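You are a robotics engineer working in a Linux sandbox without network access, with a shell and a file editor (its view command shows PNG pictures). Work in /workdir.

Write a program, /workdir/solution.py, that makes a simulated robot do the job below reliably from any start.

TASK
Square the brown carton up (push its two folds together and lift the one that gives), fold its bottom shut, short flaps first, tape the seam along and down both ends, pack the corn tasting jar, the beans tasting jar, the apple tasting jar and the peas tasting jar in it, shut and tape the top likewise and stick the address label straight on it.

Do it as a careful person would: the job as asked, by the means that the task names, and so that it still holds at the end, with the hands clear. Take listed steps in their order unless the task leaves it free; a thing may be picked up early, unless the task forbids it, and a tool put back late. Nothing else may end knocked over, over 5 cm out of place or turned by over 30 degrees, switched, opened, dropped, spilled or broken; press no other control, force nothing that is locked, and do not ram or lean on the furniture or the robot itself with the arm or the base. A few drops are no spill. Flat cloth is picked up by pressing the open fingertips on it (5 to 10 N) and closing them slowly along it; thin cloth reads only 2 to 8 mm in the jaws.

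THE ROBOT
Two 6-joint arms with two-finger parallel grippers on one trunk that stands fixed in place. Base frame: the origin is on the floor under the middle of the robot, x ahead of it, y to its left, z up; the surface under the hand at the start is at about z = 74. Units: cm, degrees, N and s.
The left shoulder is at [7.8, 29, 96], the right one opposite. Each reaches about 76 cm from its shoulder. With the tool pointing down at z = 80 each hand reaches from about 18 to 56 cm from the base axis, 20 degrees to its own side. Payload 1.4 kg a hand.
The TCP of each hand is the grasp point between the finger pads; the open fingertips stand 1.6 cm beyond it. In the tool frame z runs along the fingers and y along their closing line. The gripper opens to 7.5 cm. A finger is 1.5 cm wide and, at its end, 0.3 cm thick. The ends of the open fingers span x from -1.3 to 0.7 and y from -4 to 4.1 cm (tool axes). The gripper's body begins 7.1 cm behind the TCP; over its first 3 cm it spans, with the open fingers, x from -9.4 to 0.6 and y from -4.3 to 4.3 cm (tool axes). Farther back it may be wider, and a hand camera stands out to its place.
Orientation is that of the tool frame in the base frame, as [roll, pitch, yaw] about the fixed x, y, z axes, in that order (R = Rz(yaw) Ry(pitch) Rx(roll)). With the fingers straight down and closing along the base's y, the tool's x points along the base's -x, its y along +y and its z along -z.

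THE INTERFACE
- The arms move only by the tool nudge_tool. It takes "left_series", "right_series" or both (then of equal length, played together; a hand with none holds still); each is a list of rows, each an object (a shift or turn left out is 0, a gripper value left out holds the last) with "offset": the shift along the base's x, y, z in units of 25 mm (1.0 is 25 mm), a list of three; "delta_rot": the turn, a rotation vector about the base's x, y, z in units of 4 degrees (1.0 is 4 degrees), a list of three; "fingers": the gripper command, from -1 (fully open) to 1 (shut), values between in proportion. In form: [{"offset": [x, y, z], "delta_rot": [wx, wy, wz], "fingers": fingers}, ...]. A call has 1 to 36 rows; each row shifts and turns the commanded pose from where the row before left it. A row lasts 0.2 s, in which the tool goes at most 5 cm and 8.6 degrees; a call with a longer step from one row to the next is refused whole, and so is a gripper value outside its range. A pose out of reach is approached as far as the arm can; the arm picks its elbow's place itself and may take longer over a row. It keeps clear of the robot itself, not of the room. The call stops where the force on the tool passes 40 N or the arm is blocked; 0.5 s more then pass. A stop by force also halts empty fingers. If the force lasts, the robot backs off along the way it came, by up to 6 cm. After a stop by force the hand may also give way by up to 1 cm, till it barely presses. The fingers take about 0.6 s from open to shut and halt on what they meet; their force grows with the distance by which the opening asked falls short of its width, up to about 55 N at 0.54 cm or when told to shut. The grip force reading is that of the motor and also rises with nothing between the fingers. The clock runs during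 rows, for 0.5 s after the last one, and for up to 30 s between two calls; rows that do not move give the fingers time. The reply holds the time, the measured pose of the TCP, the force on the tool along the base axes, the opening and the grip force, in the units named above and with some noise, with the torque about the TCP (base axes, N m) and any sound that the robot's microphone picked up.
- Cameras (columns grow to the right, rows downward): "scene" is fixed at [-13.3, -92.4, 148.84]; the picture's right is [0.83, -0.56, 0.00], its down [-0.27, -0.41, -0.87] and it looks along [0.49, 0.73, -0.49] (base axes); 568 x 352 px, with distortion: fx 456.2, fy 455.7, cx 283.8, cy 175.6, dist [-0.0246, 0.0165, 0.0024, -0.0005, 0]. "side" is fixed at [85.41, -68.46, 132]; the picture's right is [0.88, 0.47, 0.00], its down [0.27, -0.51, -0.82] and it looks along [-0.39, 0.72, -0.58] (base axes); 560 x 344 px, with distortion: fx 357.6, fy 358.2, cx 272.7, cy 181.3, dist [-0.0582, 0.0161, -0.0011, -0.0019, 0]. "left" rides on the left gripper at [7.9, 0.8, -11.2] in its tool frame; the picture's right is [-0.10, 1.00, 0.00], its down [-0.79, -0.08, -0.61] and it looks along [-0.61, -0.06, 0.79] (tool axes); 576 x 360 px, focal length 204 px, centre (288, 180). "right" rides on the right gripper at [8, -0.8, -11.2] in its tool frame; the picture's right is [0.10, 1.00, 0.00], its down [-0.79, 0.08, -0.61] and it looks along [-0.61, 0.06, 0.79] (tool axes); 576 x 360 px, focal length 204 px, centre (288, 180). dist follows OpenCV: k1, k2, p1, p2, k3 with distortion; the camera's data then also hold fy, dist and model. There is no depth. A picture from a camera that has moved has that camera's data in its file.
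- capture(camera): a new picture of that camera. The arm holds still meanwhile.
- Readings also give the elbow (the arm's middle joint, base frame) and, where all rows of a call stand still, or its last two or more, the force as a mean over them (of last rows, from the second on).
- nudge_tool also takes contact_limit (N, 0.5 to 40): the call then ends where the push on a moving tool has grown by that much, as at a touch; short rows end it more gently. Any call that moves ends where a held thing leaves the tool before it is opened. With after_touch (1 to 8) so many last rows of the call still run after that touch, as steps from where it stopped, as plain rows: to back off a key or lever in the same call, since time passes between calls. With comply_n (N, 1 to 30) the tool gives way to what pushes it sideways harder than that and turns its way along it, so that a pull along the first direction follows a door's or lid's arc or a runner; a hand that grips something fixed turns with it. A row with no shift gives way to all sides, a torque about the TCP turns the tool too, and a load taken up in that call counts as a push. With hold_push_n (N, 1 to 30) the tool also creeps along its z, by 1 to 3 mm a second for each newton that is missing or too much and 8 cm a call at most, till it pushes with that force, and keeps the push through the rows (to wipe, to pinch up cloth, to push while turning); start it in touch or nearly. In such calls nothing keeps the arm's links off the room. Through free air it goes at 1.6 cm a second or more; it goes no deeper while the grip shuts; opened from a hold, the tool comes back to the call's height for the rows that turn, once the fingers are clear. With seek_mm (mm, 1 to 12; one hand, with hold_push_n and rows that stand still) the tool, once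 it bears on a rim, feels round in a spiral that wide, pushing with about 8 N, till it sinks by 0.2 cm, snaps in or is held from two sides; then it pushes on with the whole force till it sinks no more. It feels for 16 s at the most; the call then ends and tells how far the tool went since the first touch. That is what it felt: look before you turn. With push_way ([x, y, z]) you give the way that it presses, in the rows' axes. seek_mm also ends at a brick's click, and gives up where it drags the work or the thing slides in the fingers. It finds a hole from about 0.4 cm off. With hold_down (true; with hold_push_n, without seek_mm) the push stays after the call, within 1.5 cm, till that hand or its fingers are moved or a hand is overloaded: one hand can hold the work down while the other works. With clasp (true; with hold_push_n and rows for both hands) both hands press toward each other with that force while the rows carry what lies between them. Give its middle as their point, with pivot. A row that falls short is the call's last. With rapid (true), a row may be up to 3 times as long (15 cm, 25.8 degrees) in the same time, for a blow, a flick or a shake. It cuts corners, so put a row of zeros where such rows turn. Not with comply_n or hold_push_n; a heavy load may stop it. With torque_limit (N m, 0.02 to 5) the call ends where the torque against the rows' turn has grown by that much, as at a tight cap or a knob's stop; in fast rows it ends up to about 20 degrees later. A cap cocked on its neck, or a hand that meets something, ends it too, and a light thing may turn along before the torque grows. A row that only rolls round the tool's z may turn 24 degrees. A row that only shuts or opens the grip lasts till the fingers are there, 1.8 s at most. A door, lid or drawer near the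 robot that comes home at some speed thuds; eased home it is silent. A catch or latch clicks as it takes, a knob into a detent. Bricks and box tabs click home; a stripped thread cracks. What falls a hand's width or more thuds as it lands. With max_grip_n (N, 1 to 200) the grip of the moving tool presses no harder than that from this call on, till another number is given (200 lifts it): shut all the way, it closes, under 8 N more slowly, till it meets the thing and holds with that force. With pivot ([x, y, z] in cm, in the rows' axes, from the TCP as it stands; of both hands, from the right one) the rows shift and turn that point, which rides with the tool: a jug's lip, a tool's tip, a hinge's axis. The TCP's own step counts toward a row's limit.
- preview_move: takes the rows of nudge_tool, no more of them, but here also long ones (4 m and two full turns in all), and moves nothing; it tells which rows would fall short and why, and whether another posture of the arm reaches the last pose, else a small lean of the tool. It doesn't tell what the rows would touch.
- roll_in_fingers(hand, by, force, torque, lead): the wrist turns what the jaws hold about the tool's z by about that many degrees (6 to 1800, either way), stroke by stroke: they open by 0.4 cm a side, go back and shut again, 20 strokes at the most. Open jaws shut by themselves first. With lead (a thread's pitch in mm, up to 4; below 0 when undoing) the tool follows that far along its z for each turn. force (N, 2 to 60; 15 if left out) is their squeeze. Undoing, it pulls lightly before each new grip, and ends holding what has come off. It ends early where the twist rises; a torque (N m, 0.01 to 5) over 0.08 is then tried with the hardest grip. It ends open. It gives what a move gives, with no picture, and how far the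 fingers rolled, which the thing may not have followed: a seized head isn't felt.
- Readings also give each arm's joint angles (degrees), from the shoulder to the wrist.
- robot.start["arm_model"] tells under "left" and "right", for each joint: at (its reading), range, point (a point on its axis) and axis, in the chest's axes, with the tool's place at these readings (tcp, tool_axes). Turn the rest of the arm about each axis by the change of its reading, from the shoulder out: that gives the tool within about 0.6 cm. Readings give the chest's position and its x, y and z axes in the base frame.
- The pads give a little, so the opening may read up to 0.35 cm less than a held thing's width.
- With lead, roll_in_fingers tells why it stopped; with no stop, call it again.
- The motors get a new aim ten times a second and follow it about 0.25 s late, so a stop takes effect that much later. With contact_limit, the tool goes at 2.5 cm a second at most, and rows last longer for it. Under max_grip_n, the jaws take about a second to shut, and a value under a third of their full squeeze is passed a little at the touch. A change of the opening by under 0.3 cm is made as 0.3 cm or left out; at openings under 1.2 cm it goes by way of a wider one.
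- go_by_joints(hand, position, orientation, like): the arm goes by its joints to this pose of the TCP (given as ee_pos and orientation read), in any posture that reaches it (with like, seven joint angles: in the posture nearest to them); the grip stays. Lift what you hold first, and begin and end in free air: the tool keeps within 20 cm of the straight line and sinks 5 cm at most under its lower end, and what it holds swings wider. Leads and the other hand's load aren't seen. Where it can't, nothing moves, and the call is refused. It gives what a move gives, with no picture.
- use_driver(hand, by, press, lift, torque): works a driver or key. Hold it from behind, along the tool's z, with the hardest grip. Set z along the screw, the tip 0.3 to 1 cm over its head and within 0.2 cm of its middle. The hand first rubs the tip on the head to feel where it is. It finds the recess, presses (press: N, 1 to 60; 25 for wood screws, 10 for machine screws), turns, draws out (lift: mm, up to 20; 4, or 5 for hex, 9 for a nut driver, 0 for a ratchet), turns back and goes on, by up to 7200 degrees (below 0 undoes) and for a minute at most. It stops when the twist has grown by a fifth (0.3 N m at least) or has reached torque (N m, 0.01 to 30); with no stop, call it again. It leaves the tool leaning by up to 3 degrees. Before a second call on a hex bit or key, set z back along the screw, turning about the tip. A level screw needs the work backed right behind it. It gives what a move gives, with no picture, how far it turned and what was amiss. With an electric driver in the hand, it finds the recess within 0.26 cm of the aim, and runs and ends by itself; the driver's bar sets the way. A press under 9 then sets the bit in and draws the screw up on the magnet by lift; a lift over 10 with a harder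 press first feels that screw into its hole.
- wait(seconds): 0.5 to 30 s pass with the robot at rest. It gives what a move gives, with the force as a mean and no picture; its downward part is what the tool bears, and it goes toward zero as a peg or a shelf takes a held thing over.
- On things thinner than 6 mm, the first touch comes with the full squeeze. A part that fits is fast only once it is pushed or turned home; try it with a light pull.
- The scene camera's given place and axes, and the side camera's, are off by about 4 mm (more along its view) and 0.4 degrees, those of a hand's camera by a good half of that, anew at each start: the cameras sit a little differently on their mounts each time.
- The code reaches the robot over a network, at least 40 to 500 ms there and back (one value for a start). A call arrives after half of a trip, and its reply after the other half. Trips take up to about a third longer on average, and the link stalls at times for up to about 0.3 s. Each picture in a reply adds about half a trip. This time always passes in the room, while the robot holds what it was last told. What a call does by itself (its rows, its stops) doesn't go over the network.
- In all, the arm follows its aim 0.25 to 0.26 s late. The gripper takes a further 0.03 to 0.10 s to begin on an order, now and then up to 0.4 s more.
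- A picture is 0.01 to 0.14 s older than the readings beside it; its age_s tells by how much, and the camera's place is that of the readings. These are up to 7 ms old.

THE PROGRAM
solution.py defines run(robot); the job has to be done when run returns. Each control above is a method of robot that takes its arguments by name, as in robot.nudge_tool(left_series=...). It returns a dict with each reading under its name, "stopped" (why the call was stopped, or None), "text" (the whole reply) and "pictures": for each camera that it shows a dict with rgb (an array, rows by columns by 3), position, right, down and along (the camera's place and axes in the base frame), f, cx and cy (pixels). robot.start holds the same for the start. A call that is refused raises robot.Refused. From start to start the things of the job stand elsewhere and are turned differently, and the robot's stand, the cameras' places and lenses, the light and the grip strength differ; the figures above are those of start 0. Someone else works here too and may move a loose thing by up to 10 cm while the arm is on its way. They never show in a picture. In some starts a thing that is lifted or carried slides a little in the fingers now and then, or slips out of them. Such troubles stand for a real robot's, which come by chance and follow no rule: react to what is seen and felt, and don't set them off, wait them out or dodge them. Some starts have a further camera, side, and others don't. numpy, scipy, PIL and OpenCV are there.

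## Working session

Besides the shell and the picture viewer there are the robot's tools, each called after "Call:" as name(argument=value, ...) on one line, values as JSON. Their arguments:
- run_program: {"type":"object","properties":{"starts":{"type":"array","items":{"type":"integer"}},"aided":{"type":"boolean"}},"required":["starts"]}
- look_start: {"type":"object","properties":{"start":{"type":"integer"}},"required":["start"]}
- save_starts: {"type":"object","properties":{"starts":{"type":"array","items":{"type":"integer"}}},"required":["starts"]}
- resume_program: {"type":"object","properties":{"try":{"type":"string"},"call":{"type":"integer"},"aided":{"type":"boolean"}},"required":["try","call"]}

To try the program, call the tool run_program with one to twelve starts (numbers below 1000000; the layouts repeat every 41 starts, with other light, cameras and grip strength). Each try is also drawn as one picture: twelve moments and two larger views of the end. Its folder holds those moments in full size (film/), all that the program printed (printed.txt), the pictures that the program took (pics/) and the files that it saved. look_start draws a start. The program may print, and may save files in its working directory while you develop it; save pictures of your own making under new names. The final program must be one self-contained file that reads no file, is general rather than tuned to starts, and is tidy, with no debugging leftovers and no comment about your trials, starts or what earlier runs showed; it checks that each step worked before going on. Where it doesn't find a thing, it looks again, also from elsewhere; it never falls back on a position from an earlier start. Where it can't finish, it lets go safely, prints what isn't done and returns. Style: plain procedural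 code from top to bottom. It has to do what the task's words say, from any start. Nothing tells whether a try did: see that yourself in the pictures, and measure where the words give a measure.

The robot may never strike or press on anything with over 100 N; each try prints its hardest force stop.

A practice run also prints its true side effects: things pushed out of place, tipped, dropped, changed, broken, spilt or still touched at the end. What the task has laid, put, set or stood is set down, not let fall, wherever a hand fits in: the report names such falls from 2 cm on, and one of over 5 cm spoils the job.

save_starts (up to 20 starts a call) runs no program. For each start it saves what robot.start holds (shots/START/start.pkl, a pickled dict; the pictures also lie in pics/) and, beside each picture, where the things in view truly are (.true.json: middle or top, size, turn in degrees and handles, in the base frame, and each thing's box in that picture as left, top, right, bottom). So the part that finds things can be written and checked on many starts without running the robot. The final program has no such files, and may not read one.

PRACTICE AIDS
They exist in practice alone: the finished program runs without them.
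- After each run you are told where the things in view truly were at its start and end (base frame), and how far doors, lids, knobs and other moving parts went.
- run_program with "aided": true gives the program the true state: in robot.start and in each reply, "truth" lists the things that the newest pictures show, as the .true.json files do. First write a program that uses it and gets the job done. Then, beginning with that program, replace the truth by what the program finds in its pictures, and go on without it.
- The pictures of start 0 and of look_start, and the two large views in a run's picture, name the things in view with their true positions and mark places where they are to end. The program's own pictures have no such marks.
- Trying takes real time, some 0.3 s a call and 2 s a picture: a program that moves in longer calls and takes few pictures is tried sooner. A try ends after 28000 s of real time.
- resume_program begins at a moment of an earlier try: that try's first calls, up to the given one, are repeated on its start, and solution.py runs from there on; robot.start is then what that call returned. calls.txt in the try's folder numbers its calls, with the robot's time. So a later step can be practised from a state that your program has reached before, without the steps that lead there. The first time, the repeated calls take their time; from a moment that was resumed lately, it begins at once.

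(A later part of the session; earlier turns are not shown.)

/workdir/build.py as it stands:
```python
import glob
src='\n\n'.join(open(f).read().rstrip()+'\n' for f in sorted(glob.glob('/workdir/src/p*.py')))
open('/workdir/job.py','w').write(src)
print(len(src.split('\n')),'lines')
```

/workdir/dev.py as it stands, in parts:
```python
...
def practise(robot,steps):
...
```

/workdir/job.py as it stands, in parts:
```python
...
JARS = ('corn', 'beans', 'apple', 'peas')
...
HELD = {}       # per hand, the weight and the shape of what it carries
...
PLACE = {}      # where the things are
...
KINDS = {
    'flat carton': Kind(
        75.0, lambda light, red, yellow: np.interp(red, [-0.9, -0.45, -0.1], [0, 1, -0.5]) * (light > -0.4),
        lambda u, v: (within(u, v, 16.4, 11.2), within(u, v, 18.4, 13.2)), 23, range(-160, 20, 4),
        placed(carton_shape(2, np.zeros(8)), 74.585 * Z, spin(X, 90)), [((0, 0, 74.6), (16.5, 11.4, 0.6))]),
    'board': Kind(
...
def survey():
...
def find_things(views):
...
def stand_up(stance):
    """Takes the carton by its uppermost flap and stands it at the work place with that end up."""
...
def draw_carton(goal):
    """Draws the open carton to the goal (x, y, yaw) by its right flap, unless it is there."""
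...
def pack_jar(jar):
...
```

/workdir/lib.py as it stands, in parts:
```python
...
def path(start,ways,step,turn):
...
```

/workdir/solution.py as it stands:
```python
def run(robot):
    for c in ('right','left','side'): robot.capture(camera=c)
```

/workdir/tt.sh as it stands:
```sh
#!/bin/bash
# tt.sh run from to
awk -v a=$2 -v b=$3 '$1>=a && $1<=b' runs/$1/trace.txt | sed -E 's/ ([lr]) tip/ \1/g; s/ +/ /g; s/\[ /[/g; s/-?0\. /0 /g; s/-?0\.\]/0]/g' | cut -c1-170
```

```bash
cd /workdir && cat src/p7_carry.py src/p8_tape.py src/p9_pack.py; cat tmp/t9.py; cat tmp/sol_main.py
```

```text
# ---------------------------------------------------------------- moving the carton with both hands

def clasping_way(hand, middle, yaw, lean, off=0, squeeze=0):
    """The hand beside the carton, the back of one finger flat on its long wall."""
    out, straight = -SIDE[hand] * heading(yaw + 90), tool(yaw, lean)
    R, spot = straight @ spin(X, -11 * SIDE[hand]), middle + (7.1 + off) * out
    gap = 1.2 if CARTON['stance'] == 'upright' else WIDE
    return way(spot + 2.5 * straight[:, 2] - R @ [0, (gap / 2 + 0.35) * SIDE[hand], 1.6], R, gap, -squeeze * out, spot)


def clasping_ways(hand, poses, squeeze):
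    """The hand's way to the carton, on through the poses (middle, yaw, lean) and off."""
    def beside(pose):
        return [shifted(clasping_way(hand, *pose, 2), 5 * Z), clasping_way(hand, *pose, 1.5), clasping_way(hand, *pose)]

    return beside(poses[0]) + [clasping_way(hand, *pose, 0, squeeze) for pose in poses] + beside(poses[-1])[::-1]


def clasping_rooms(paths, squeeze):
    return np.min([room(hand, [clasping_ways(hand, poses, squeeze) for poses in paths], others()) for hand in HANDS], 0)


def carry(plan, squeeze):
    """Clasps the carton and takes it through the poses that the plan gives for where it is then seen."""
    for _ in range(4):
        for hand in HANDS:
            travel(hand, clasping_ways(hand, plan(), squeeze)[0])
        if see_from_here(4) < 1:
            break
    poses = plan()
    ways = {hand: clasping_ways(hand, poses, squeeze) for hand in HANDS}
    for part, step, turn in ((slice(3), 1.2, 5), (slice(3, 4), 0.4, 2), (slice(4, -3), 1.2, 5), (slice(-3, None), 0.8, 3)):
        move({hand: ways[hand][part] for hand in HANDS}, step=step, turn=turn)


def shift_carton(goal):
    """Slides the carton over the table to the goal (x, y, yaw), unless it is there."""
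    def plan():
        height = carton_frame()[0][2] + 1.5
        places = np.linspace(CARTON['state'][:3], goal, 4)
        paths = [[(level(place, height), place[2], lean) for place in places] for lean in leans]
        return paths[np.argmax(clasping_rooms(paths, squeeze))]

    squeeze, leans = (4, range(0, 71, 10)) if CARTON['stance'] == 'on legs' else (9, range(15, 46, 10))
    for _ in range(4):
        if (np.abs(CARTON['state'][:3] - goal) < [1.5, 1.5, 2.5]).all():
            return
        carry(plan, squeeze)
        note_carton(np.r_[goal, CARTON['state'][3:]])
        see_carton('right', 1.2, 4, [look(hand) for hand in HANDS] + fixed_views())
    need(False, 'the carton does not go where it is pushed')


def tipping_poses(goal, lean):
    """The carton's way up, round by a quarter turn that brings its open end toward the robot, and down at the goal."""
    now, landing = CARTON['state'][:3], STANCES['on end'][1]
    turning = [(level(place, 90.5 - 3 * t ** 3), place[2], lean - 90 * t)
               for t, place in zip(np.linspace(0, 1, 7), np.linspace(now, goal, 7))]
    return [(carton_frame()[0], now[2], lean)] + turning + [(level(goal, landing + up), goal[2], lean - 90) for up in (2, 0.1)]


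def tipping_plan():
    """Where to set the carton on its end so that the right hand can take it on, and how to lean the hands."""
    now, best = CARTON['state'][:3], (-99, None)
    options = [(now + shift, lean) for shift in product(range(-12, 1, 2), (-3, 0, 3, 6), (-15, 0, 10))
               for lean in (70, 76, 82) if on_table(level(now + shift, 0)) > 8]
    feet = np.array([outline(goal - 3.3 * heading(goal[2]), 8.1, 7.1) for goal, _ in options])
    rooms = np.minimum(clasping_rooms([tipping_poses(*option) for option in options], 8), distance(feet, others()).min(1) - 1)
    for k in np.argsort(-rooms)[:30]:
        if rooms[k] > best[0]:
            best = max(best, (min(rooms[k], standing_plan(np.r_[options[k][0], 90], 'on end')[1]), k))
    return options[best[1]]


def turn_over():
    goal, lean = tipping_plan()
    carry(lambda: tipping_poses(goal, lean), 8)
    note_carton(np.r_[goal, 90, np.zeros(4)], 'on end')
    park('left')
    see_carton('right', 2, 3)
    stand_up('upright')
# ---------------------------------------------------------------- taping

ROLLER = np.array([14.2, -5.05, 76.9])      # the middle of the gun's roller, as the gun lies
END = 11.05                                 # from the carton's middle to the roller's, when that is on a short wall


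def frame_of(name):
    return level(PLACE[name], 0), spin(Z, PLACE[name][2])


def holding(hand, origin, axes, force=(0, 0, 0), at=None):
    """The waypoint that puts the frame of what the hand holds there."""
    offset, turn = HELD[hand]['frame']
    return way(origin - axes @ turn.T @ offset, axes @ turn.T, 0, force, at)


def held_frame(hand, w):
    offset, turn = HELD[hand]['frame']
    return w.p + w.R @ offset, w.R @ turn


def see_in_hand(hand, kind, spread):
    """Measures how the thing sits in the fingers, shifted along and turned about the tool's axes; returns the score."""
    def frame(x):
        turn = Rotation.from_rotvec(x[3:], degrees=True).as_matrix()
        return x[:3] + turn @ held['frame'][0], turn @ held['frame'][1]

    held, now = HELD.pop(hand), here(hand)
    views, HELD[hand] = [look(hand)], held
    x, score = fit(views, lambda x: placed(placed(KINDS[kind].shape, *frame(x)), now.p, now.R), np.zeros(6), spread)
    held['frame'] = frame(x)
    return score


def gun_grip():
    origin, axes = frame_of('gun')
    at = way(origin + axes @ [-6, -1.85, 76.1], axes @ tool(0, 30), 4.9)
    return [shifted(at, 9 * Z), at]


def take_gun():
    above, at = approach('right', gun_grip, lambda: look_again('gun', 'right'))
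    go('right', shifted(at, 2 * Z), step=2)
    go('right', at, step=0.5)
    need(1.4 < set_jaws('right', 0, 5, max_grip_n=200) < 3, 'the tape gun is not gripped')
    origin, axes = frame_of('gun')
    balls = [level(3.9 * X + Y + 2.8 * heading(a), 76.9) for a in range(0, 360, 60)] + [(9, -3.5, 76.9), (13, -3, 76.9)]
    hold('right', at, 4.1, origin + axes @ [3.5, 0, 76.9], origin + np.array(balls) @ axes.T, 2.9)
    HELD['right']['frame'] = (origin - at.p) @ at.R, at.R.T @ axes
    del SOLID['gun']
    go('right', shifted(above, gap=0), step=1.2)
    see_gun()


def see_gun():
    score = see_in_hand('right', 'gun', [0.4, 0.1, 0.4, 0.7, 4, 0.7])
    need(reading('right', 'grip_width') > 1.4 and score > 0.2, 'the tape gun has slipped')


def put_gun_back():
    travel('right', shifted(holding('right', *frame_of('gun')), 9 * Z), step=3)
    see_gun()
    down = holding('right', *frame_of('gun'))
    go('right', shifted(down, 2 * Z), step=1.5)
    go('right', down, down._replace(push=way(down.p, down.R, 0, -2.5 * Z, level(PLACE['gun'], 77)).push), step=0.35, turn=1)
    del HELD['right']
    AIM['right'] = down
    set_jaws('right', 5.5)
    note('gun', PLACE['gun'])
    go('right', shifted(AIM['right'], 9 * Z), step=2)


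def carton_top():
    return carton_frame()[0] + (HINGE[1] + 0.18) * Z


def rolling_way(ahead, up, lean, forward=0, down=0):
    """The gun's roller over the seam, so far ahead of and above the middle of the top, pushing forward and down."""
    yaw = CARTON['state'][2]
    roller, axes = carton_top() + ahead * heading(yaw) + up * Z, spin(Z, yaw) @ spin(Y, 90 - lean) @ spin(X, 90)
    return holding('right', roller - axes @ ROLLER, axes, forward * heading(yaw) - down * Z, roller)


def roll(*spots, step=0.4):
    """Moves the roller through these spots and returns how far ahead and how high it has got."""
    go('right', *[rolling_way(*spot) for spot in spots], step=step, turn=5 * step)
    origin, axes = held_frame('right', here('right'))
    return ((origin + axes @ ROLLER - carton_top()) @ carton_frame()[1])[::2]


def steadying_ways(spots, skews, forward, gun_ways):
    """The left hand's way down to press on the top against the gun, a finger on each side of one of these spots."""
    def plan(ahead, aside, skew, lean):
        R, spot = tool(yaw + skew, lean), carton_top() + carton_frame()[1] @ [ahead, aside, 0]
        gap = 3 if aside else 4.7 / np.cos(skew * DEG)
        w = way(spot - R @ [0.6, 0, 1.6], R, gap, forward * heading(yaw) - 26 * Z, spot)
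        return [shifted(w, 6.5 * Z), shifted(w, Z)] + [w] * len(gun_ways)

    yaw, options = CARTON['state'][2], [spot + grip for spot in spots for grip in product(skews, range(20, 66, 5))]
    grip, _ = choose('left', plan, options, others(), lambda ahead, aside, skew, lean: (abs(ahead) + lean / 10) / 10,
                     near=[carton_boxes(np.r_[CARTON['state'][:4], [90] * 4])], other=gun_ways[:1] * 2 + gun_ways)
    return plan(*grip)[:3]


def tape_wall(wall, first, last, force):
    """Rolls along an end wall from one (height, lean) to another, pressing harder till the tape is heard to unroll."""
    down = np.sign(force)
    for force in force + down * np.array([0, 2, 4]):
        roll((wall, *first), (wall, *first, 0.75 * force))
        ahead, _ = roll((wall, first[0] - down / 2, first[1], force, down), (wall, *last, force, down))
        if heard('rip') and abs(ahead - wall) < 1.5:
            return ahead, force
        roll((wall, *last), (1.15 * wall, *last), (1.15 * wall, *first), step=0.8)
    need(False, 'the tape does not stick to an end of the carton')


def tape_far_end():
    """Sticks the tape on the far wall and rolls it up and over the rim; returns how far ahead that wall is felt."""
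    roll((END + 2.5, -1, 28), (END + 2, -5.7, 19), step=1.5)
    wall, force = tape_wall(END, (-5.7, 17), (-1.3, 24), -6.5)
    for up in np.arange(-0.9, 1.6, 0.35):
        ahead, height = roll((END, up, 25, 0.8 * force, -1))
        if wall - ahead > 0.3:
            break
    over = height + 1.8 - np.sqrt(1.44 - (1.2 - np.clip(wall - ahead, 0, 1.2)) ** 2)
    for lift in (0.2, 0.6, 1.0):
        if roll((wall - 1, over + lift, 26, -3), (wall - 2.3, over + lift, 26, -2, 6))[0] < wall - 1.3:
            return wall
    need(False, 'the tape gun does not get over the carton\'s rim')


def tape_near_end(wall):
    """Rolls the tape over the near rim and down the wall, and tips the gun till its blade cuts."""
    over = roll((wall + 2.5, 1.2, 51, -1.5, 9))[1]
    roll((wall + 1, over, 51, -1.5, 6))
    over = np.clip(over, 0.5, 1.7)
    wall, force = tape_wall(wall, (over - 3, 52), (over - 7.3, 50), 8.5)
    for lean in range(44, 25, -3):
        roll((wall, over - 7.2, lean, 0.9 * force, 1))
        if heard('snap'):
            roll((wall, over - 7, lean), (wall - 2.5, over - 7, lean - 4), (wall - 2.5, 2, 28), step=1)
            return
    need(False, 'the tape is not cut')


def run_tape():
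    first = [rolling_way(END + 2.5, 3.5, 33), rolling_way(END, -5, 17, -8), rolling_way(5, 1.2, 24, 0, 14)]
    steady = approach('left', lambda: steadying_ways(product((-3, -4.5, -6), [0]), range(-50, 1, 10), 3, first), see_from_here)
    go('left', *steady[1:], step=0.5)
    note_carton(np.r_[CARTON['state'][:4], [90] * 4])
    travel('right', rolling_way(END + 2.5, 3.5, 33), step=3)
    see_gun()
    see_from_here(2)
    wall = tape_far_end() - 2 * END
    roll((7.5, 1.2, 25, -1.5, 11), (5, 1.2, 24, -1.5, 14))
    go('left', *steady[1::-1], step=1.2)
    park('left')
    roll((-4, 1.2, 36, -1.5, 14), (-6, 1.2, 51, -1.5, 9))
    last = [rolling_way(-6, 1.2, 51), rolling_way(-END, -5, 51, 8), rolling_way(-END, -5, 30, 8)]
    steady = steadying_ways(product((1, 3, 5), (2, 3.5)), range(-80, 1, 10), -3, last)
    travel('left', steady[0])
    go('left', steady[1], step=1.5)
    go('left', steady[2], step=0.35)
    tape_near_end(wall)
    go('left', *steady[1::-1], step=1.2)
    park('left')


def tape_shown(views, start, end, out):
    """How much more orange than the card beside it each stretch of this line is, on the face that looks out so."""
    origin, axes = carton_top(), carton_frame()[1]
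    points = origin + (np.linspace(start, end, 6)[:, None] + np.outer([-0.6, 0, 0.6, -5.6, -4.8, 4.8, 5.6], Y)) @ axes.T
    shown = [np.zeros(6)]
    for view in views:
        pixels = project(view, points)
        seen = (sample(view['clear'], pixels) > 990).all(1) & (unit(view['at'] - points[:, 1]) @ axes @ out > 0.25)
        orange = sample(view['tone'], pixels)[..., 1:].sum(-1)
        shown.append(seen * (orange[:, :3].min(1) - np.median(orange[:, 3:], axis=1)))
    return np.max(shown, axis=0)


def seam_is_taped():
    """Whether the tape shows along the top and down the near end; the far end is heard to stick."""
    near_rim, views = carton_top() - 9.85 * heading(CARTON['state'][2]), fixed_views()
    for turn in (-15, 15, -45):
        views.append(glance('right', near_rim, 22, turn))
        see_carton('right', 0.7, 3, views)
        along, down = tape_shown(views, -8 * X, 8 * X, Z), tape_shown(views, (-9.85, 0, -1.2), (-9.85, 0, -3), -X)
        if min(along.min(), down.min()) > 0.25:
            return True
    return False


def tape_seam():
    for _ in range(2):
        shift_carton(taping_place(PLACE['work'], CARTON['stance']))
        take_gun()
        run_tape()
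        put_gun_back()
        if seam_is_taped():
            return
    need(False, 'the seam is not taped')
# ---------------------------------------------------------------- packing

SLOTS = dict(zip(JARS, ((3.8, 3.2), (-3.8, 3.2), (3.8, -3.2), (-3.8, -3.2))))
JAR_GRIP = 79.8


def jar_ways(place, R):
    """The hand above and at a jar that stands at this place."""
    at = way(footing(place) + JAR_GRIP * Z + 0.3 * level(R[:, 0], 0), R, WIDE)
    return [shifted(at, 7.5 * Z), at]


def jar_grip(hand, jar, places, leans):
    """At which of the places, and how, the hand best holds the jar, and the room that this leaves."""
    def plan(place, turn, lean):
        return jar_ways(place, tool(bearing(place - SHOULDER[hand]) + turn, lean))

    grip, spare = choose(hand, plan, product(places, range(-90, 91, 15), leans), solids('table', jar),
                         lambda place, turn, lean: abs(turn) / 300 + lean / 60, enough=2)
    return grip[0], grip[2], plan(*grip), spare


def take_jar(hand, jar, leans):
    """Lifts the jar and returns the lean of the hand."""
    for _ in range(3):
        above, at = approach(hand, lambda: jar_grip(hand, jar, [PLACE[jar]], leans)[2], lambda: look_again(jar, hand))
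        go(hand, at, step=1.2)
        if 4.3 < set_jaws(hand, 0, 5, max_grip_n=200) < 5.7:
            foot = footing(PLACE[jar])
            hold(hand, at, 1.5, foot + 77.9 * Z, [foot + 77.2 * Z], 2.7)
            HELD[hand]['frame'] = (foot - at.p) @ at.R, at.R.T
            del SOLID[jar]
            go(hand, shifted(above, gap=0), step=1.5)
            return np.arccos(-at.R[2, 2]) / DEG
        set_jaws(hand, WIDE)
        go(hand, above)
    need(False, 'the %s jar is not gripped' % jar)


def over_foot(hand, foot, R):
    """The waypoint, turned so, at which the held jar stands on this footing."""
    offset, turn = HELD[hand]['frame']
    return way(foot + 77.9 * Z - R @ (offset + 77.9 * turn[:, 2]), R, 0)


def set_jar_down(hand, down, gap):
    go(hand, shifted(down, 1.5 * Z), step=1.2)
    go(hand, down, way(down.p, down.R, 0, -3.5 * Z), step=0.3)
    del HELD[hand]
    AIM[hand] = down
    set_jaws(hand, gap)


def relay_jar(jar):
    """The left hand sets the jar down where the right one reaches it."""
    spots = np.array(list(product(range(21, 48, 2), range(-18, 18, 2), [TABLE + 0.4])))
    spots = spots[(on_table(spots) > 4) & (distance(spots, solids('table')) > 4)]
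    spots = spots[(norm(spots - SHOULDER['right']) < 53) & (norm(spots - SHOULDER['left']) < 58)]
    need(len(spots), 'there is no room to pass a jar over')
    spot = jar_grip('right', jar, spots, [0])[0]
    lean = take_jar('left', jar, [lean for lean in (0, 12, 24, 36) if jar_grip('left', jar, [spot], [lean])[3] > 0.5] or [36])
    above = jar_grip('left', jar, [spot], [lean])[2][0]
    travel('left', shifted(above, gap=0), step=3)
    set_jar_down('left', over_foot('left', footing(spot), above.R), WIDE)
    note(jar, spot)
    go('left', above)
    park('left')


def slot_ways(jar):
    """The right hand's way in over the flaps and down with the jar, its camera over the nearer long flap."""
    def plan(ahead, lean):
        entry = level(origin + ahead * axes[:, 0], 97.3)
        return [way(entry, spin(across, -lean) @ R, 0), way(entry - 6 * Z, spin(across, -lean / 3) @ R, 0),
                shifted(down, 7.3 * Z), down]

    (origin, axes), (x, y) = carton_frame(), SLOTS[jar]
    R, across = tool(CARTON['state'][2] - 90 * np.sign(y)), heading(bearing(origin - SHOULDER['right']) + 90)
    down = over_foot('right', level(origin + axes @ [x, y, 0], -0.1), R)
    return plan(*choose('right', plan, product((-3.5, -2), (0, 6, 12, 18)), others(), lambda ahead, lean: lean / 30)[0])


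def pack_jar(jar):
    if jar_grip('right', jar, [PLACE[jar]], [0])[3] < 0.7:
        relay_jar(jar)
    take_jar('right', jar, [0])
    *above, down = approach('right', lambda: slot_ways(jar), see_from_here)
    go('right', *above, step=1.2, turn=4)
    set_jar_down('right', down, 6.1)
    del PLACE[jar]
    go('right', *[shifted(w, gap=6.1) for w in above[::-1]], step=1.5, turn=4)
    views = [look('right')] + fixed_views()
    see_carton('right', 0.7, 6, views)
    origin, axes = carton_frame()
    _, score = fit(views[:1], lambda x: placed(KINDS['jar'].shape, level(origin + axes @ level(x, 0), 0), axes), SLOTS[jar], [0.6, 0.6])
    need(score > 0.2, 'the %s jar is not seen standing in the carton' % jar)
import sys; sys.path.insert(0,'/workdir')
from mock import *
blind(); L=verbose(); job.fit=lambda *a:(0,1)
for s in map(int,sys.argv[1:]):
    scene(s); del SOLID['flat carton']; PLACE['work']=work_place(); note_carton(np.r_[standing_place('upright'),90,0,0,0,0],'upright'); LINK['robot'].stop=5.1
    o=[]; t=time.time()
    for j in JARS:
        L.clear(); e=attempt(lambda:pack_jar(j)); l=[x for x in L if x[0]=='!' or float(x.split(')')[-1])<0.8][:]
        o.append('%s %s%s'%(j[0],[x.replace('array','')[:44] for x in dict.fromkeys(l[1:])],e))
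        if e: break
    L.clear(); e=attempt(lambda:draw_carton(PLACE['work']))
    print(s,'%.0fs'%(time.time()-t),*o,L[:1],e)
import sys; sys.path.insert(0,'/workdir')
from dev import *
def run(robot):
    log_rolls()
    practise(robot,[('found',lambda:find_things(survey())),('squared',square_up),('stood',lambda:stand_up('on legs')),('short',fold_short_flaps),('folded',fold_long_flaps),
      ('taped',tape_seam),('turned',turn_over)])
```

```bash
cd /workdir && python3 build.py && cat >> dev.py <<'EOF'
def log_checks():
    t0=job.tape_shown
    def ts(*a):
        r=t0(*a); print('shown',r.round(2)); return r
    job.tape_shown=ts
    h0=job.see_in_hand
    def sih(hand,kind,*a):
        b=HELD[hand]['frame']; r=h0(hand,kind,*a); c=HELD[hand]['frame']; m=np.array([0,0,KINDS[kind].height])
        print('inhand',kind,'%.2f'%r,(c[0]+c[1]@m-b[0]-b[1]@m).round(1),Rotation.from_matrix(c[1]@b[1].T).as_rotvec(degrees=True).round()); return r
    job.see_in_hand=sih
def steps():
    return ([('found',lambda:find_things(survey())),('squared',job.square_up),('stood',lambda:job.stand_up('on legs')),('short',job.fold_short_flaps),('folded',job.fold_long_flaps),
      ('taped',job.tape_seam),('turned',job.turn_over)]+[(j,lambda j=j:job.pack_jar(j)) for j in JARS]
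      +[('drawn',lambda:job.draw_carton(PLACE['work'])),('short2',job.fold_short_flaps),('folded2',job.fold_long_flaps),('taped2',job.tape_seam)]+([('labelled',job.stick_label)] if hasattr(job,'stick_label') else []))
EOF
cat > tmp/sol_main.py <<'EOF'
import sys; sys.path.insert(0,'/workdir')
from dev import *
def run(robot):
    log_checks()
    practise(robot,steps())
EOF
cp tmp/sol_main.py solution.py; (nohup python3 tmp/t9.py $(seq 1 8) $(seq 10 20) $(seq 22 39) > tmp/t9.out 2>&1 &)
```

```text
1843 lines
```

Call:
resume_program(try="098_start9", call=186, aided=true)

```text
start 9: the program ran to its end; ended at 886 s after 368 calls; force stops 0; side effects: none; picture: runs/110_start9/film.png
truly, at the start (base frame, cm): corn tasting jar middle [33.4, 30.4, 77.9], turned -100.0 degrees; brown carton inside top [35.9, -7.3, 81.1], turned -117.0 degrees; beans tasting jar middle [31.9, 21.5, 77.9], turned -100.0 degrees; apple tasting jar middle [41.9, 28.9, 77.9], turned -100.0 degrees; peas tasting jar middle [40.4, 20.1, 77.9], turned -100.0 degrees; address label middle [51.4, 14.8, 81.5], turned -93.0 degrees; brown carton left bottom flap middle [33.9, -3.1, 74.8], turned to 0.0 degrees (shut 90.0, open 0.0); brown carton front bottom flap middle [32.3, -5.4, 74.2], turned to 0.0 degrees (shut 90.0, open 0.0); brown carton left wall middle [40.7, -6.6, 74.8], turned to 2.0 degrees (shut 90.0, open 0.0); brown carton back bottom flap middle [26.1, -17.4, 75.0], turned to 0.0 degrees (shut 90.0, open 0.0); brown carton right bottom flap middle [25.2, -20.1, 74.4], turned to -0.0 degrees (shut 90.0, open 0.0); brown carton back wall middle [33.3, -21.1, 75.0], turned to 178.0 degrees (shut 90.0, open 0.0); tasting jar board middle [36.9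, 25.2, 74.4], turned -100.0 degrees; brown carton left top flap middle [47.4, -10.1, 74.8], turned to 0.0 degrees (shut 90.0, open 0.0); brown carton front top flap middle [46.5, -12.7, 74.2], turned to 0.0 degrees (shut 90.0, open 0.0); brown carton right wall middle [32.0, -23.6, 74.4], turned to 2.0 degrees (shut 90.0, open 0.0)
truly, at the end (base frame, cm): brown carton middle [43.9, -15.7, 78.7], turned -168.0 degrees; address label middle [51.4, 14.8, 81.5], turned -93.0 degrees; brown carton front top flap middle [43.3, -13.1, 85.5], turned to 50.9 degrees (shut 90.0, open 0.0); brown carton back top flap middle [41.6, -4.7, 85.5], turned to 50.9 degrees (shut 90.0, open 0.0); brown carton back wall middle [41.0, -2.1, 78.7], turned to 90.1 degrees (shut 90.0, open 0.0); brown carton left top flap middle [48.5, -7.6, 83.1], turned to 86.7 degrees (shut 90.0, open 0.0); brown carton right top flap middle [36.3, -10.2, 83.1], turned to 86.7 degrees (shut 90.0, open 0.0); brown carton left wall middle [51.9, -6.9, 78.7], turned to 89.9 degrees (shut 90.0, open 0.0); brown carton right wall middle [33.0, -10.9, 78.7], turned to 89.9 degrees (shut 90.0, open 0.0); label feeder middle [54.7, 14.6, 77.7], turned -93.0 degrees; tasting jar board middle [36.9, 25.2, 74.4], turned -100.0 degrees; red tape gun middle [38.0, -43.5, 76.9], turned -2.0 degrees; carton leaflet middle [76.3, -9.1, 87.3], turned -104.0 degrees; black hose plug middle [57.1, 29.0, 75.6], turned -42.0 degrees; black hose plug middle [57.4, 32.8, 75.6], turned 30.0 degrees; yellow hose plug middle [57.8, 36.5, 75.6], turned -19.0 degrees
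truly, parts that move: brown carton left bottom flap turns from 90 (shut) to 0 (open) degrees: 0 at the start, 0 to 90 on the way, 89.7 at the end; brown carton front bottom flap turns from 90 (shut) to 0 (open) degrees: 0 at the start, 0 to 90.4 on the way, 90 at the end; brown carton left wall turns from 90 (shut) to 0 (open) degrees: 2 at the start, 2 to 89.9 on the way, 89.9 at the end; brown carton back bottom flap turns from 90 (shut) to 0 (open) degrees: 0 at the start, 0 to 90.4 on the way, 90 at the end; brown carton right bottom flap turns from 90 (shut) to 0 (open) degrees: -0 at the start, -0 to 90 on the way, 89.7 at the end; brown carton back wall turns from 90 (shut) to 0 (open) degrees: 178 at the start, 90.1 to 178 on the way, 90.1 at the end; brown carton left top flap turns from 90 (shut) to 0 (open) degrees: 0 at the start, 0 to 96.3 on the way, 86.7 at the end; brown carton front top flap turns from 90 (shut) to 0 (open) degrees: 0 at the start, -0.9 to 90.3 on the way, 50.9 at the end
4 0 | true d-0.1 0.1 0.0 r0 0 0 s89 0 1 -3 -1
see 0.49 n325 t529 est 41.8 -9.2 y16 s89 1 -1 -4 1 | true d-0.1 0.1 0.0 r0 0 0 s89 0 1 -3 -1
== corn n326 t531
see 0.53 n350 t569 est 41.7 -9.1 y16 s89 0 -2 -4 0 | true d-0.1 -0.0 0.0 r0 0 0 s89 0 1 -3 -1
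see 0.50 n359 t583 est 41.7 -9.0 y16 s89 1 -1 -4 0 | true d-0.0 -0.1 0.0 r0 0 0 s89 0 1 -3 -1
== beans n360 t585
see 0.50 n384 t622 est 41.7 -8.9 y16 s89 -1 -1 -5 -1 | true d-0.1 -0.2 0.0 r0 0 0 s89 0 1 -3 -1
see 0.48 n393 t637 est 41.5 -9.0 y16 s90 -1 3 -4 -1 | true d0.1 -0.2 0.0 r0 0 0 s89 0 1 -3 -1
== apple n394 t639
see 0.50 n418 t676 est 41.7 -8.9 y16 s89 0 0 -5 -1 | true d-0.0 -0.2 0.0 r0 0 0 s89 0 1 -3 -1
see 0.49 n427 t690 est 41.9 -8.8 y17 s89 2 3 -8 -3 | true d-0.3 -0.4 0.0 r0 0 0 s89 0 1 -4 -1
== peas n428 t692
see 0.52 n433 t695 est 41.6 -8.9 y17 s88 1 0 -7 -1 | true d-0.0 -0.3 0.0 r0 0 0 s89 0 1 -4 -1
see 0.46 n443 t713 est 41.1 -10.0 y-27 s89 1 -2 -8 0 | true d-0.1 0.1 0.0 r0 0 0 s89 0 1 -4 0
== drawn n444 t716
see 0.45 n455 t734 est 41.1 -10.1 y-27 s89 49 0 -8 0 | true d-0.0 0.1 0.0 r0 0 1 s89 48 1 -4 0
== short2 n462 t759
see 0.47 n467 t761 est 41.2 -9.9 y-27 s90 95 0 92 0 | true d-0.1 -0.1 0.0 r0 0 0 s89 94 1 95 0
see 0.48 n477 t776 est 41.1 -10.0 y-27 s90 86 49 94 2 | true d-0.1 0.0 0.0 r0 0 0 s89 86 47 86 0
see 0.45 n486 t795 est 41.5 -9.9 y-27 s91 89 24 90 91 | true d-0.3 -0.2 0.0 r0 0 0 s89 90 26 90 90
see 0.51 n495 t823 est 41.2 -10.1 y-27 s90 86 52 86 50 | true d0.1 -0.0 0.0 r0 0 0 s89 87 51 87 51
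== folded2 n496 t825
see 0.49 n502 t830 est 41.4 -10.1 y-27 s88 86 49 88 51 | true d-0.1 0.0 0.0 r0 0 0 s89 87 51 87 51
see 0.46 n510 t843 est 42.2 -9.0 y11 s92 85 51 87 50 | true d0.2 -0.1 0.0 r0 0 0 s89 87 51 87 51
see 0.46 n516 t846 est 42.0 -9.1 y11 s93 88 52 85 48 | true d0.4 0.0 0.0 r0 0 0 s89 87 51 87 51
see 0.47 n524 t857 est 42.1 -9.0 y12 s91 90 52 85 48 | true d0.3 -0.0 0.0 r0 0 0 s89 87 51 87 51
see 0.48 n530 t859 est 42.2 -9.0 y12 s92 90 52 87 48 | true d0.2 -0.0 0.0 r0 0 0 s89 87 51 87 51
see 0.47 n538 t870 est 42.2 -9.0 y12 s92 89 52 89 48 | true d0.2 -0.0 0.0 r0 0 -1 s89 87 51 87 51
see 0.48 n544 t873 est 42.1 -8.9 y12 s92 89 52 88 48 | true d0.3 -0.1 0.0 r0 0 -1 s89 87 51 87 51
see 0.44 n552 t884 est 42.1 -8.9 y12 s92 92 52 88 50 | true d0.3 -0.0 0.0 r0 0 0 s89 87 51 87 51
FAILED taped2 n552 RuntimeError('the carton does not go where it is pushed') [('shift_carton', 1510), ('need', 289)]
end n554 t884 est 42.1 -8.9 y12 s92 92 52 88 50 | true d0.3 -0.0 0.0 r0 0 0 s89 87 51 87 51
```

```bash
cd /workdir && head -30 runs/110_start9/printed.txt | cut -c1-150; cat tmp/t9.out | cut -c1-400; ./tt.sh 110_start9 500 552
```

```text
see 0.42 n192 t287 est 37.5 -7.5 y-20 s90 85 51 84 50 | true d-0.1 -0.1 0.1 r0 0 1 s89 87 52 87 52
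see 0.42 n200 t298 est 42.3 -9.1 y8 s90 85 51 83 51 | true d-0.1 -0.1 0.1 r0 0 0 s89 87 51 87 51
inhand gun 0.47 [-0.2 -0.  -0.1] [ 0. -0.  0.]
see 0.52 n213 t312 est 42.4 -9.0 y8 s89 86 53 84 51 | true d-0.1 -0.2 0.1 r0 0 0 s89 87 51 87 51
inhand gun 0.51 [-0.   0.1  0. ] [-0.  0. -0.]
see 0.40 n221 t325 est 42.2 -9.3 y8 s89 90 90 90 91 | true d0.1 0.1 0.1 r0 0 0 s89 90 90 90 90
inhand gun 0.47 [-0.  0.  0.] [-0. -0.  0.]
see 0.41 n257 t407 est 42.3 -9.4 y7 s91 90 91 90 90 | true d0.0 -0.0 0.1 r0 0 1 s89 90 90 90 90
shown [1.47 1.48 1.47 1.45 1.34 1.4 ]
shown [1.49 1.43 1.43 1.47 1.46 1.39]
== taped n258 t409
see 0.41 n264 t416 est 42.5 -9.4 y7 s90 90 92 90 89 | true d-0.2 -0.0 0.0 r0 0 1 s89 90 90 90 90
see 0.46 n273 t437 est 33.6 -6.3 y7 s90 0 1 1 -1 | true d-0.1 -0.1 -0.0 r0 0 1 s89 0 -1 ? 1
see 0.53 n277 t441 est 33.5 -6.3 y7 s90 1 0 -3 0 | true d0.0 -0.1 -0.0 r0 0 1 s89 0 -1 ? 1
  STOP 280 stopped in row 2 (right hand): the held thing left the tool; the commanded pose 
see 0.46 n291 t471 est 41.6 -9.1 y16 s90 -1 -1 -4 0 | true d-0.0 0.0 0.0 r0 0 0 s89 0 1 -3 -1
== turned n292 t473
see 0.49 n316 t514 est 41.8 -9.2 y16 s89 1 -1 -4 0 | true d-0.1 0.1 0.0 r0 0 0 s89 0 1 -3 -1
see 0.49 n325 t529 est 41.8 -9.2 y16 s89 1 -1 -4 1 | true d-0.1 0.1 0.0 r0 0 0 s89 0 1 -3 -1
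== corn n326 t531
see 0.53 n350 t569 est 41.7 -9.1 y16 s89 0 -2 -4 0 | true d-0.1 -0.0 0.0 r0 0 0 s89 0 1 -3 -1
see 0.50 n359 t583 est 41.7 -9.0 y16 s89 1 -1 -4 0 | true d-0.0 -0.1 0.0 r0 0 0 s89 0 1 -3 -1
== beans n360 t585
see 0.50 n384 t622 est 41.7 -8.9 y16 s89 -1 -1 -5 -1 | true d-0.1 -0.2 0.0 r0 0 0 s89 0 1 -3 -1
see 0.48 n393 t637 est 41.5 -9.0 y16 s90 -1 3 -4 -1 | true d0.1 -0.2 0.0 r0 0 0 s89 0 1 -3 -1
== apple n394 t639
see 0.50 n418 t676 est 41.7 -8.9 y16 s89 0 0 -5 -1 | true d-0.0 -0.2 0.0 r0 0 0 s89 0 1 -3 -1
see 0.49 n427 t690 est 41.9 -8.8 y17 s89 2 3 -8 -3 | true d-0.3 -0.4 0.0 r0 0 0 s89 0 1 -4 -1
== peas n428 t692
see 0.52 n433 t695 est 41.6 -8.9 y17 s88 1 0 -7 -1 | true d-0.0 -0.3 0.0 r0 0 0 s89 0 1 -4 -1
1 3s c [] b [] a [] p [] ['r(5,)3.1'] 
2 2s c [] b [] a [] p [] ['r(5,)3.1'] 
3 3s c [] b [] a []the right hand finds no free way['pack_jar:1832', 'take_jar:1772', 'approach:994', 'travel:414'] ['r(5,)3.1'] 
4 2s c [] b [] a [] p [] ['r(5,)3.1'] 
5 2s c ['r(([35.,-2.,74.4]),15,0)0.3', 'l(([35.,-2.,74.4]),90,0)-0.7', 'l(([35.,-2.,74.4]),15,12)-1.2', 'l(([35.,-2.,74.4]),-30,24)-0.6'] b ['r(([35.,-2.,74.4]),15,0)0.3', 'l(([35.,-2.,74.4]),90,0)-0.7', 'l(([35.,-2.,74.4]),15,12)-1.2', 'l(([35.,-2.,74.4]),-30,24)-0.6'] a ['r(([35.,-2.,74.4]),15,0)0.3', 'l(([35.,-2.,74.4]),90,0)-0.7', 'l(([35.,-2.,74.4]),15,12)-1.2', 'l(([35.,-2.,74.4]),-30,24)-0.
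6 0s c []the right hand finds no free way['pack_jar:1832', 'take_jar:1772', 'approach:994', 'travel:414'] ['r(5,)3.1'] 
7 2s c [] b [] a [] p [] ['r(5,)3.1'] 
8 2s c [] b [] a [] p [] ['r(5,)3.1'] 
10 2s c [] b [] a [] p [] ['r(5,)3.1'] 
11 2s c [] b [] a [] p [] ['r(5,)3.1'] 
12 3s c ['l(([31.,2.,74.4]),90,12)0.4'] b ['l(([31.,2.,74.4]),90,12)0.4'] a [] p [] ['r(5,)3.1'] 
13 2s c [] b ['l(([21.3,27.4,-96.]),30,0)0.7'] a [] p [] ['r(5,)3.1'] 
14 2s c [] b [] a [] p [] ['r(5,)3.1'] 
15 2s c [] b [] a []the right hand finds no free way['pack_jar:1832', 'take_jar:1772', 'approach:994', 'travel:414'] ['r(5,)3.1'] 
16 4s c [] b [] a [] p [] ['r(5,)3.1'] 
17 2s c [] b [] a []the right hand finds no free way['pack_jar:1832', 'take_jar:1772', 'approach:994', 'travel:414'] ['r(5,)3.1'] 
18 2s c ['l(([29.,0.,74.4]),90,0)-0.0', 'l(([29.,0.,74.4]),-90,12)0.1'] b ['l(([29.,0.,74.4]),90,0)-0.0', 'l(([29.,0.,74.4]),-90,12)0.1'] a ['l(([29.,0.,74.4]),90,0)-0.0', 'l(([29.,0.,74.4]),-90,12)0.1'] p [] ['r(5,)3.1'] 
19 0s c []the right hand finds no free way['pack_jar:1832', 'take_jar:1772', 'approach:994', 'travel:414'] ['r(5,)3.1'] 
20 0s c []there is no room to pass a jar over['pack_jar:1831', 'relay_jar:1805'] ['r(5,)3.1'] 
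22 1s c [] b []the right hand finds no free way['pack_jar:1832', 'take_jar:1772', 'approach:994', 'travel:414'] ['r(5,)3.1'] 
23 2s c [] b [] a [] p [] ['r(5,)3.1'] 
24 0s c []there is no room to pass a jar over['pack_jar:1831', 'relay_jar:1805'] ['r(5,)3.1'] 
25 2s c ['r(([31.,0.,74.4]),15,0)0.3', 'l(([31.,0.,74.4]),45,0)-1.2', 'l(([31.,0.,74.4]),-45,12)-1.0', 'l(([31.,0.,74.4]),-15,24)-0.3'] b ['r(([31.,0.,74.4]),15,0)0.3', 'l(([31.,0.,74.4]),45,0)-1.2', 'l(([31.,0.,74.4]),-45,12)-1.0', 'l(([31.,0.,74.4]),-15,24)-0.3'] a ['r(([31.,0.,74.4]),15,0)0.3', 'l(([31.,0.,74.4]),45,0)-1.2', 'l(([31.,0.,74.4]),-45,12)-1.0', 'l(([31.,0.,74.4]),-15,24)-0.3'] p []
26 2s c [] b [] a [] p [] ['r(5,)3.1'] 
27 2s c [] b [] a [] p [] ['r(5,)3.1'] 
28 2s c [] b [] a [] p [] ['r(5,)3.1'] 
29 1s c [] b [] a [] p [] ['r(5,)3.1'] 
30 1s c [] b []the right hand finds no free way['pack_jar:1832', 'take_jar:1772', 'approach:994', 'travel:414'] ['r(5,)3.1'] 
31 2s c [] b [] a [] p [] ['r(5,)3.1'] 
32 2s c [] b [] a [] p [] ['r(5,)3.1'] 
33 2s c [] b [] a [] p [] ['r(5,)3.1'] 
34 1s c ['l(([33.,-8.,74.4]),-90,0)0.2', 'l(([33.,-8.,74.4]),90,12)0.5'] b [] a ['l(([33.,-8.,74.4]),-90,0)0.2', 'l(([33.,-8.,74.4]),90,12)0.5', 'l(([33.,-8.,74.4]),90,np.float64(11.99999999'] p [] ['r(5,)3.1'] 
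35 2s c [] b [] a [] p [] ['r(5,)3.1'] 
36 2s c [] b [] a [] p [] ['r(5,)3.1'] 
37 0s c []there is no room to pass a jar over['pack_jar:1831', 'relay_jar:1805'] ['r(5,)3.1'] 
38 3s c [] b ['r(([31.,-16.,74.4]),15,0)-1.3', 'l(([31.,-16.,74.4]),-90,0)-1.9', 'l(([31.,-16.,74.4]),-45,12)-1.0', 'l(([31.,-16.,74.4]),-15,24)-1.2', 'l(([31.,-16.,74.4]),75,36)-0.1', 'l(([31.,-16.,74.4]),75,np.float64(36.0))-0.1', '!set_jar_down:1793 l sp11 own-0.1 ap3.1', '!set_jar_down:1794 l sp20 own-0.1 ap5.4', '!set_jaws:354 l sp21 own-0.1 ap6.2', '!relay_jar:1812 l sp9 own-0.1 ap3.1'] a []
39 3s c [] b [] a [] p [] ['r(5,)3.1'] 
503 carry l[46.4 -3. 78.2] d[0.3 0.5 0.4] F[-2 4 0] T[-0.1 0 0 ] w1.2 r[38.3 -18. 78. ] d[-0.4 -0.2 0.3] F[-3 -4 4] T[0.2 0 0.1] w1.1
504 carry l[46.4 -2.9 78.2] d[0.3 0.5 0.4] F[5 11 2] T[-0.4 0.2 -0.2] w1.1 r[38.1 -18.2 77.9] d[-0.6 -0.4 0.1] F[-8 -11 4] T[0.5 -0.3 0.3] w1.1
505 carry l[42. 0.1 78.3] d[0.7 1. 0.5] F[1 10 2] T[-0.5 0 -0.2] w1.1 r[45.1 -17.1 77.9] d[-0.7 -0.6 0.1] F[1 -10 3] T[0.5 0 0.1] w1.1
506 carry l[40.7 1.1 82.9] d[0.1 0.2 0.2] F[-1 0 -2] T[0 0 0] w1.2 r[46. -18.2 82.9] d[-0.3 0.1 0.1] F[2 0 -1] T[0 0 0] w1.1
511 travel l[41.7 1.2 83.3] d[0.1 0.1 0.3] F[1 0 -1] T[0 0 0] w1.2
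512 travel r[45.4 -18.3 83.3] d[-0.3 0.2 0.3] F[2 0 0] T[0 0 0] w1.1
517 carry l[41.9 -0.2 78.3] d[0 0.7 0.3] F[-3 4 2] T[-0.2 0 -0.1] w1.2 r[45.1 -17.2 78.3] d[-0.1 -0.5 0.3] F[-1 -5 3] T[0.2 0.1 0.2] w1.1
518 carry l[41.8 -0.1 78.3] d[-0.1 0.8 0.3] F[-1 9 0] T[-0.3 -0.1 -0.3] w1.1 r[45.1 -17.3 78.2] d[0 -0.5 0.2] F[1 -11 2] T[0.4 0.2 0.4] w1.1
519 carry l[41.6 0.4 78.4] d[0.1 1.2 0.4] F[-3 12 -2] T[-0.3 -0.1 -0.4] w1.1 r[45. -16.8 78. ] d[-1.1 -0.5 0.1] F[-4 -15 11] T[0.6 0.3 0.5] w1.1
520 carry l[41.2 1.3 83.1] d[0.2 0.3 0.1] F[1 -1 -1] T[0 0 0] w1.2 r[46.5 -18.1 83.2] d[-0.2 0 0.2] F[0 0 -2] T[0 0 0] w1.1
525 travel l[41.7 1.3 83.3] d[0.1 0.2 0.3] F[0 1 0] T[0 0 0] w1.2
526 travel r[45.5 -18.3 83.2] d[-0.2 0.2 0.2] F[2 0 0] T[0 0 0] w1.1
531 carry l[42. -0.1 78.2] d[0 0.7 0.2] F[-2 5 3] T[-0.2 0 -0.1] w1.2 r[45.4 -17. 78.4] d[0 -0.5 0.4] F[1 -5 4] T[0.2 0.1 0.2] w1.1
532 carry l[41.9 0.1 78.2] d[-0.1 0.9 0.2] F[-3 9 2] T[-0.5 -0.1 -0.4] w1.1 r[45.4 -17.1 78.3] d[0.1 -0.5 0.3] F[-1 -13 4] T[0.5 0.1 0.4] w1.1
533 carry l[41.7 0.5 78.3] d[0.1 1.3 0.3] F[-1 11 1] T[-0.4 -0.2 -0.4] w1.1 r[45.3 -16.7 78.1] d[-0.8 -0.4 0.2] F[-4 -14 10] T[0.5 0.2 0.5] w1.1
534 carry l[41. 1.4 83. ] d[0 0.3 0 ] F[0 1 0] T[-0.1 -0.1 0 ] w1.2 r[46.5 -18.1 83.2] d[-0.2 0 0.2] F[0 0 -1] T[0 0 0] w1.1
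539 travel l[41.5 1.5 83. ] d[0 0.3 0 ] F[-1 0 0] T[0 0 0] w1.2
540 travel r[45.5 -18.5 83.3] d[-0.2 0 0.3] F[4 0 0] T[0 0 0] w1.1
545 carry l[41.8 0 78.2] d[-0.1 0.7 0.2] F[-2 3 1] T[-0.1 0 -0.1] w1.2 r[45.4 -16.9 78.4] d[0.1 -0.5 0.4] F[0 -5 4] T[0.2 0.1 0.2] w1.1
546 carry l[41.6 0.2 78.1] d[-0.3 0.8 0.1] F[-3 12 0] T[-0.4 -0.2 -0.4] w1.1 r[45.5 -16.9 78.4] d[0.1 -0.5 0.4] F[2 -12 2] T[0.4 0 0.4] w1.1
547 carry l[41.4 0.5 78.2] d[-0.2 1.3 0.2] F[-3 11 2] T[-0.6 -0.1 -0.5] w1.1 r[45.4 -16.6 78.2] d[-0.7 -0.3 0.2] F[-1 -11 5] T[0.5 0.2 0.4] w1.1
548 carry l[41. 1.3 82.9] d[0 0.3 -0.1] F[0 1 0] T[0 0 0] w1.2 r[46.6 -18. 83.1] d[-0.1 0.2 0.1] F[1 0 -1] T[0 0 0] w1.1
```

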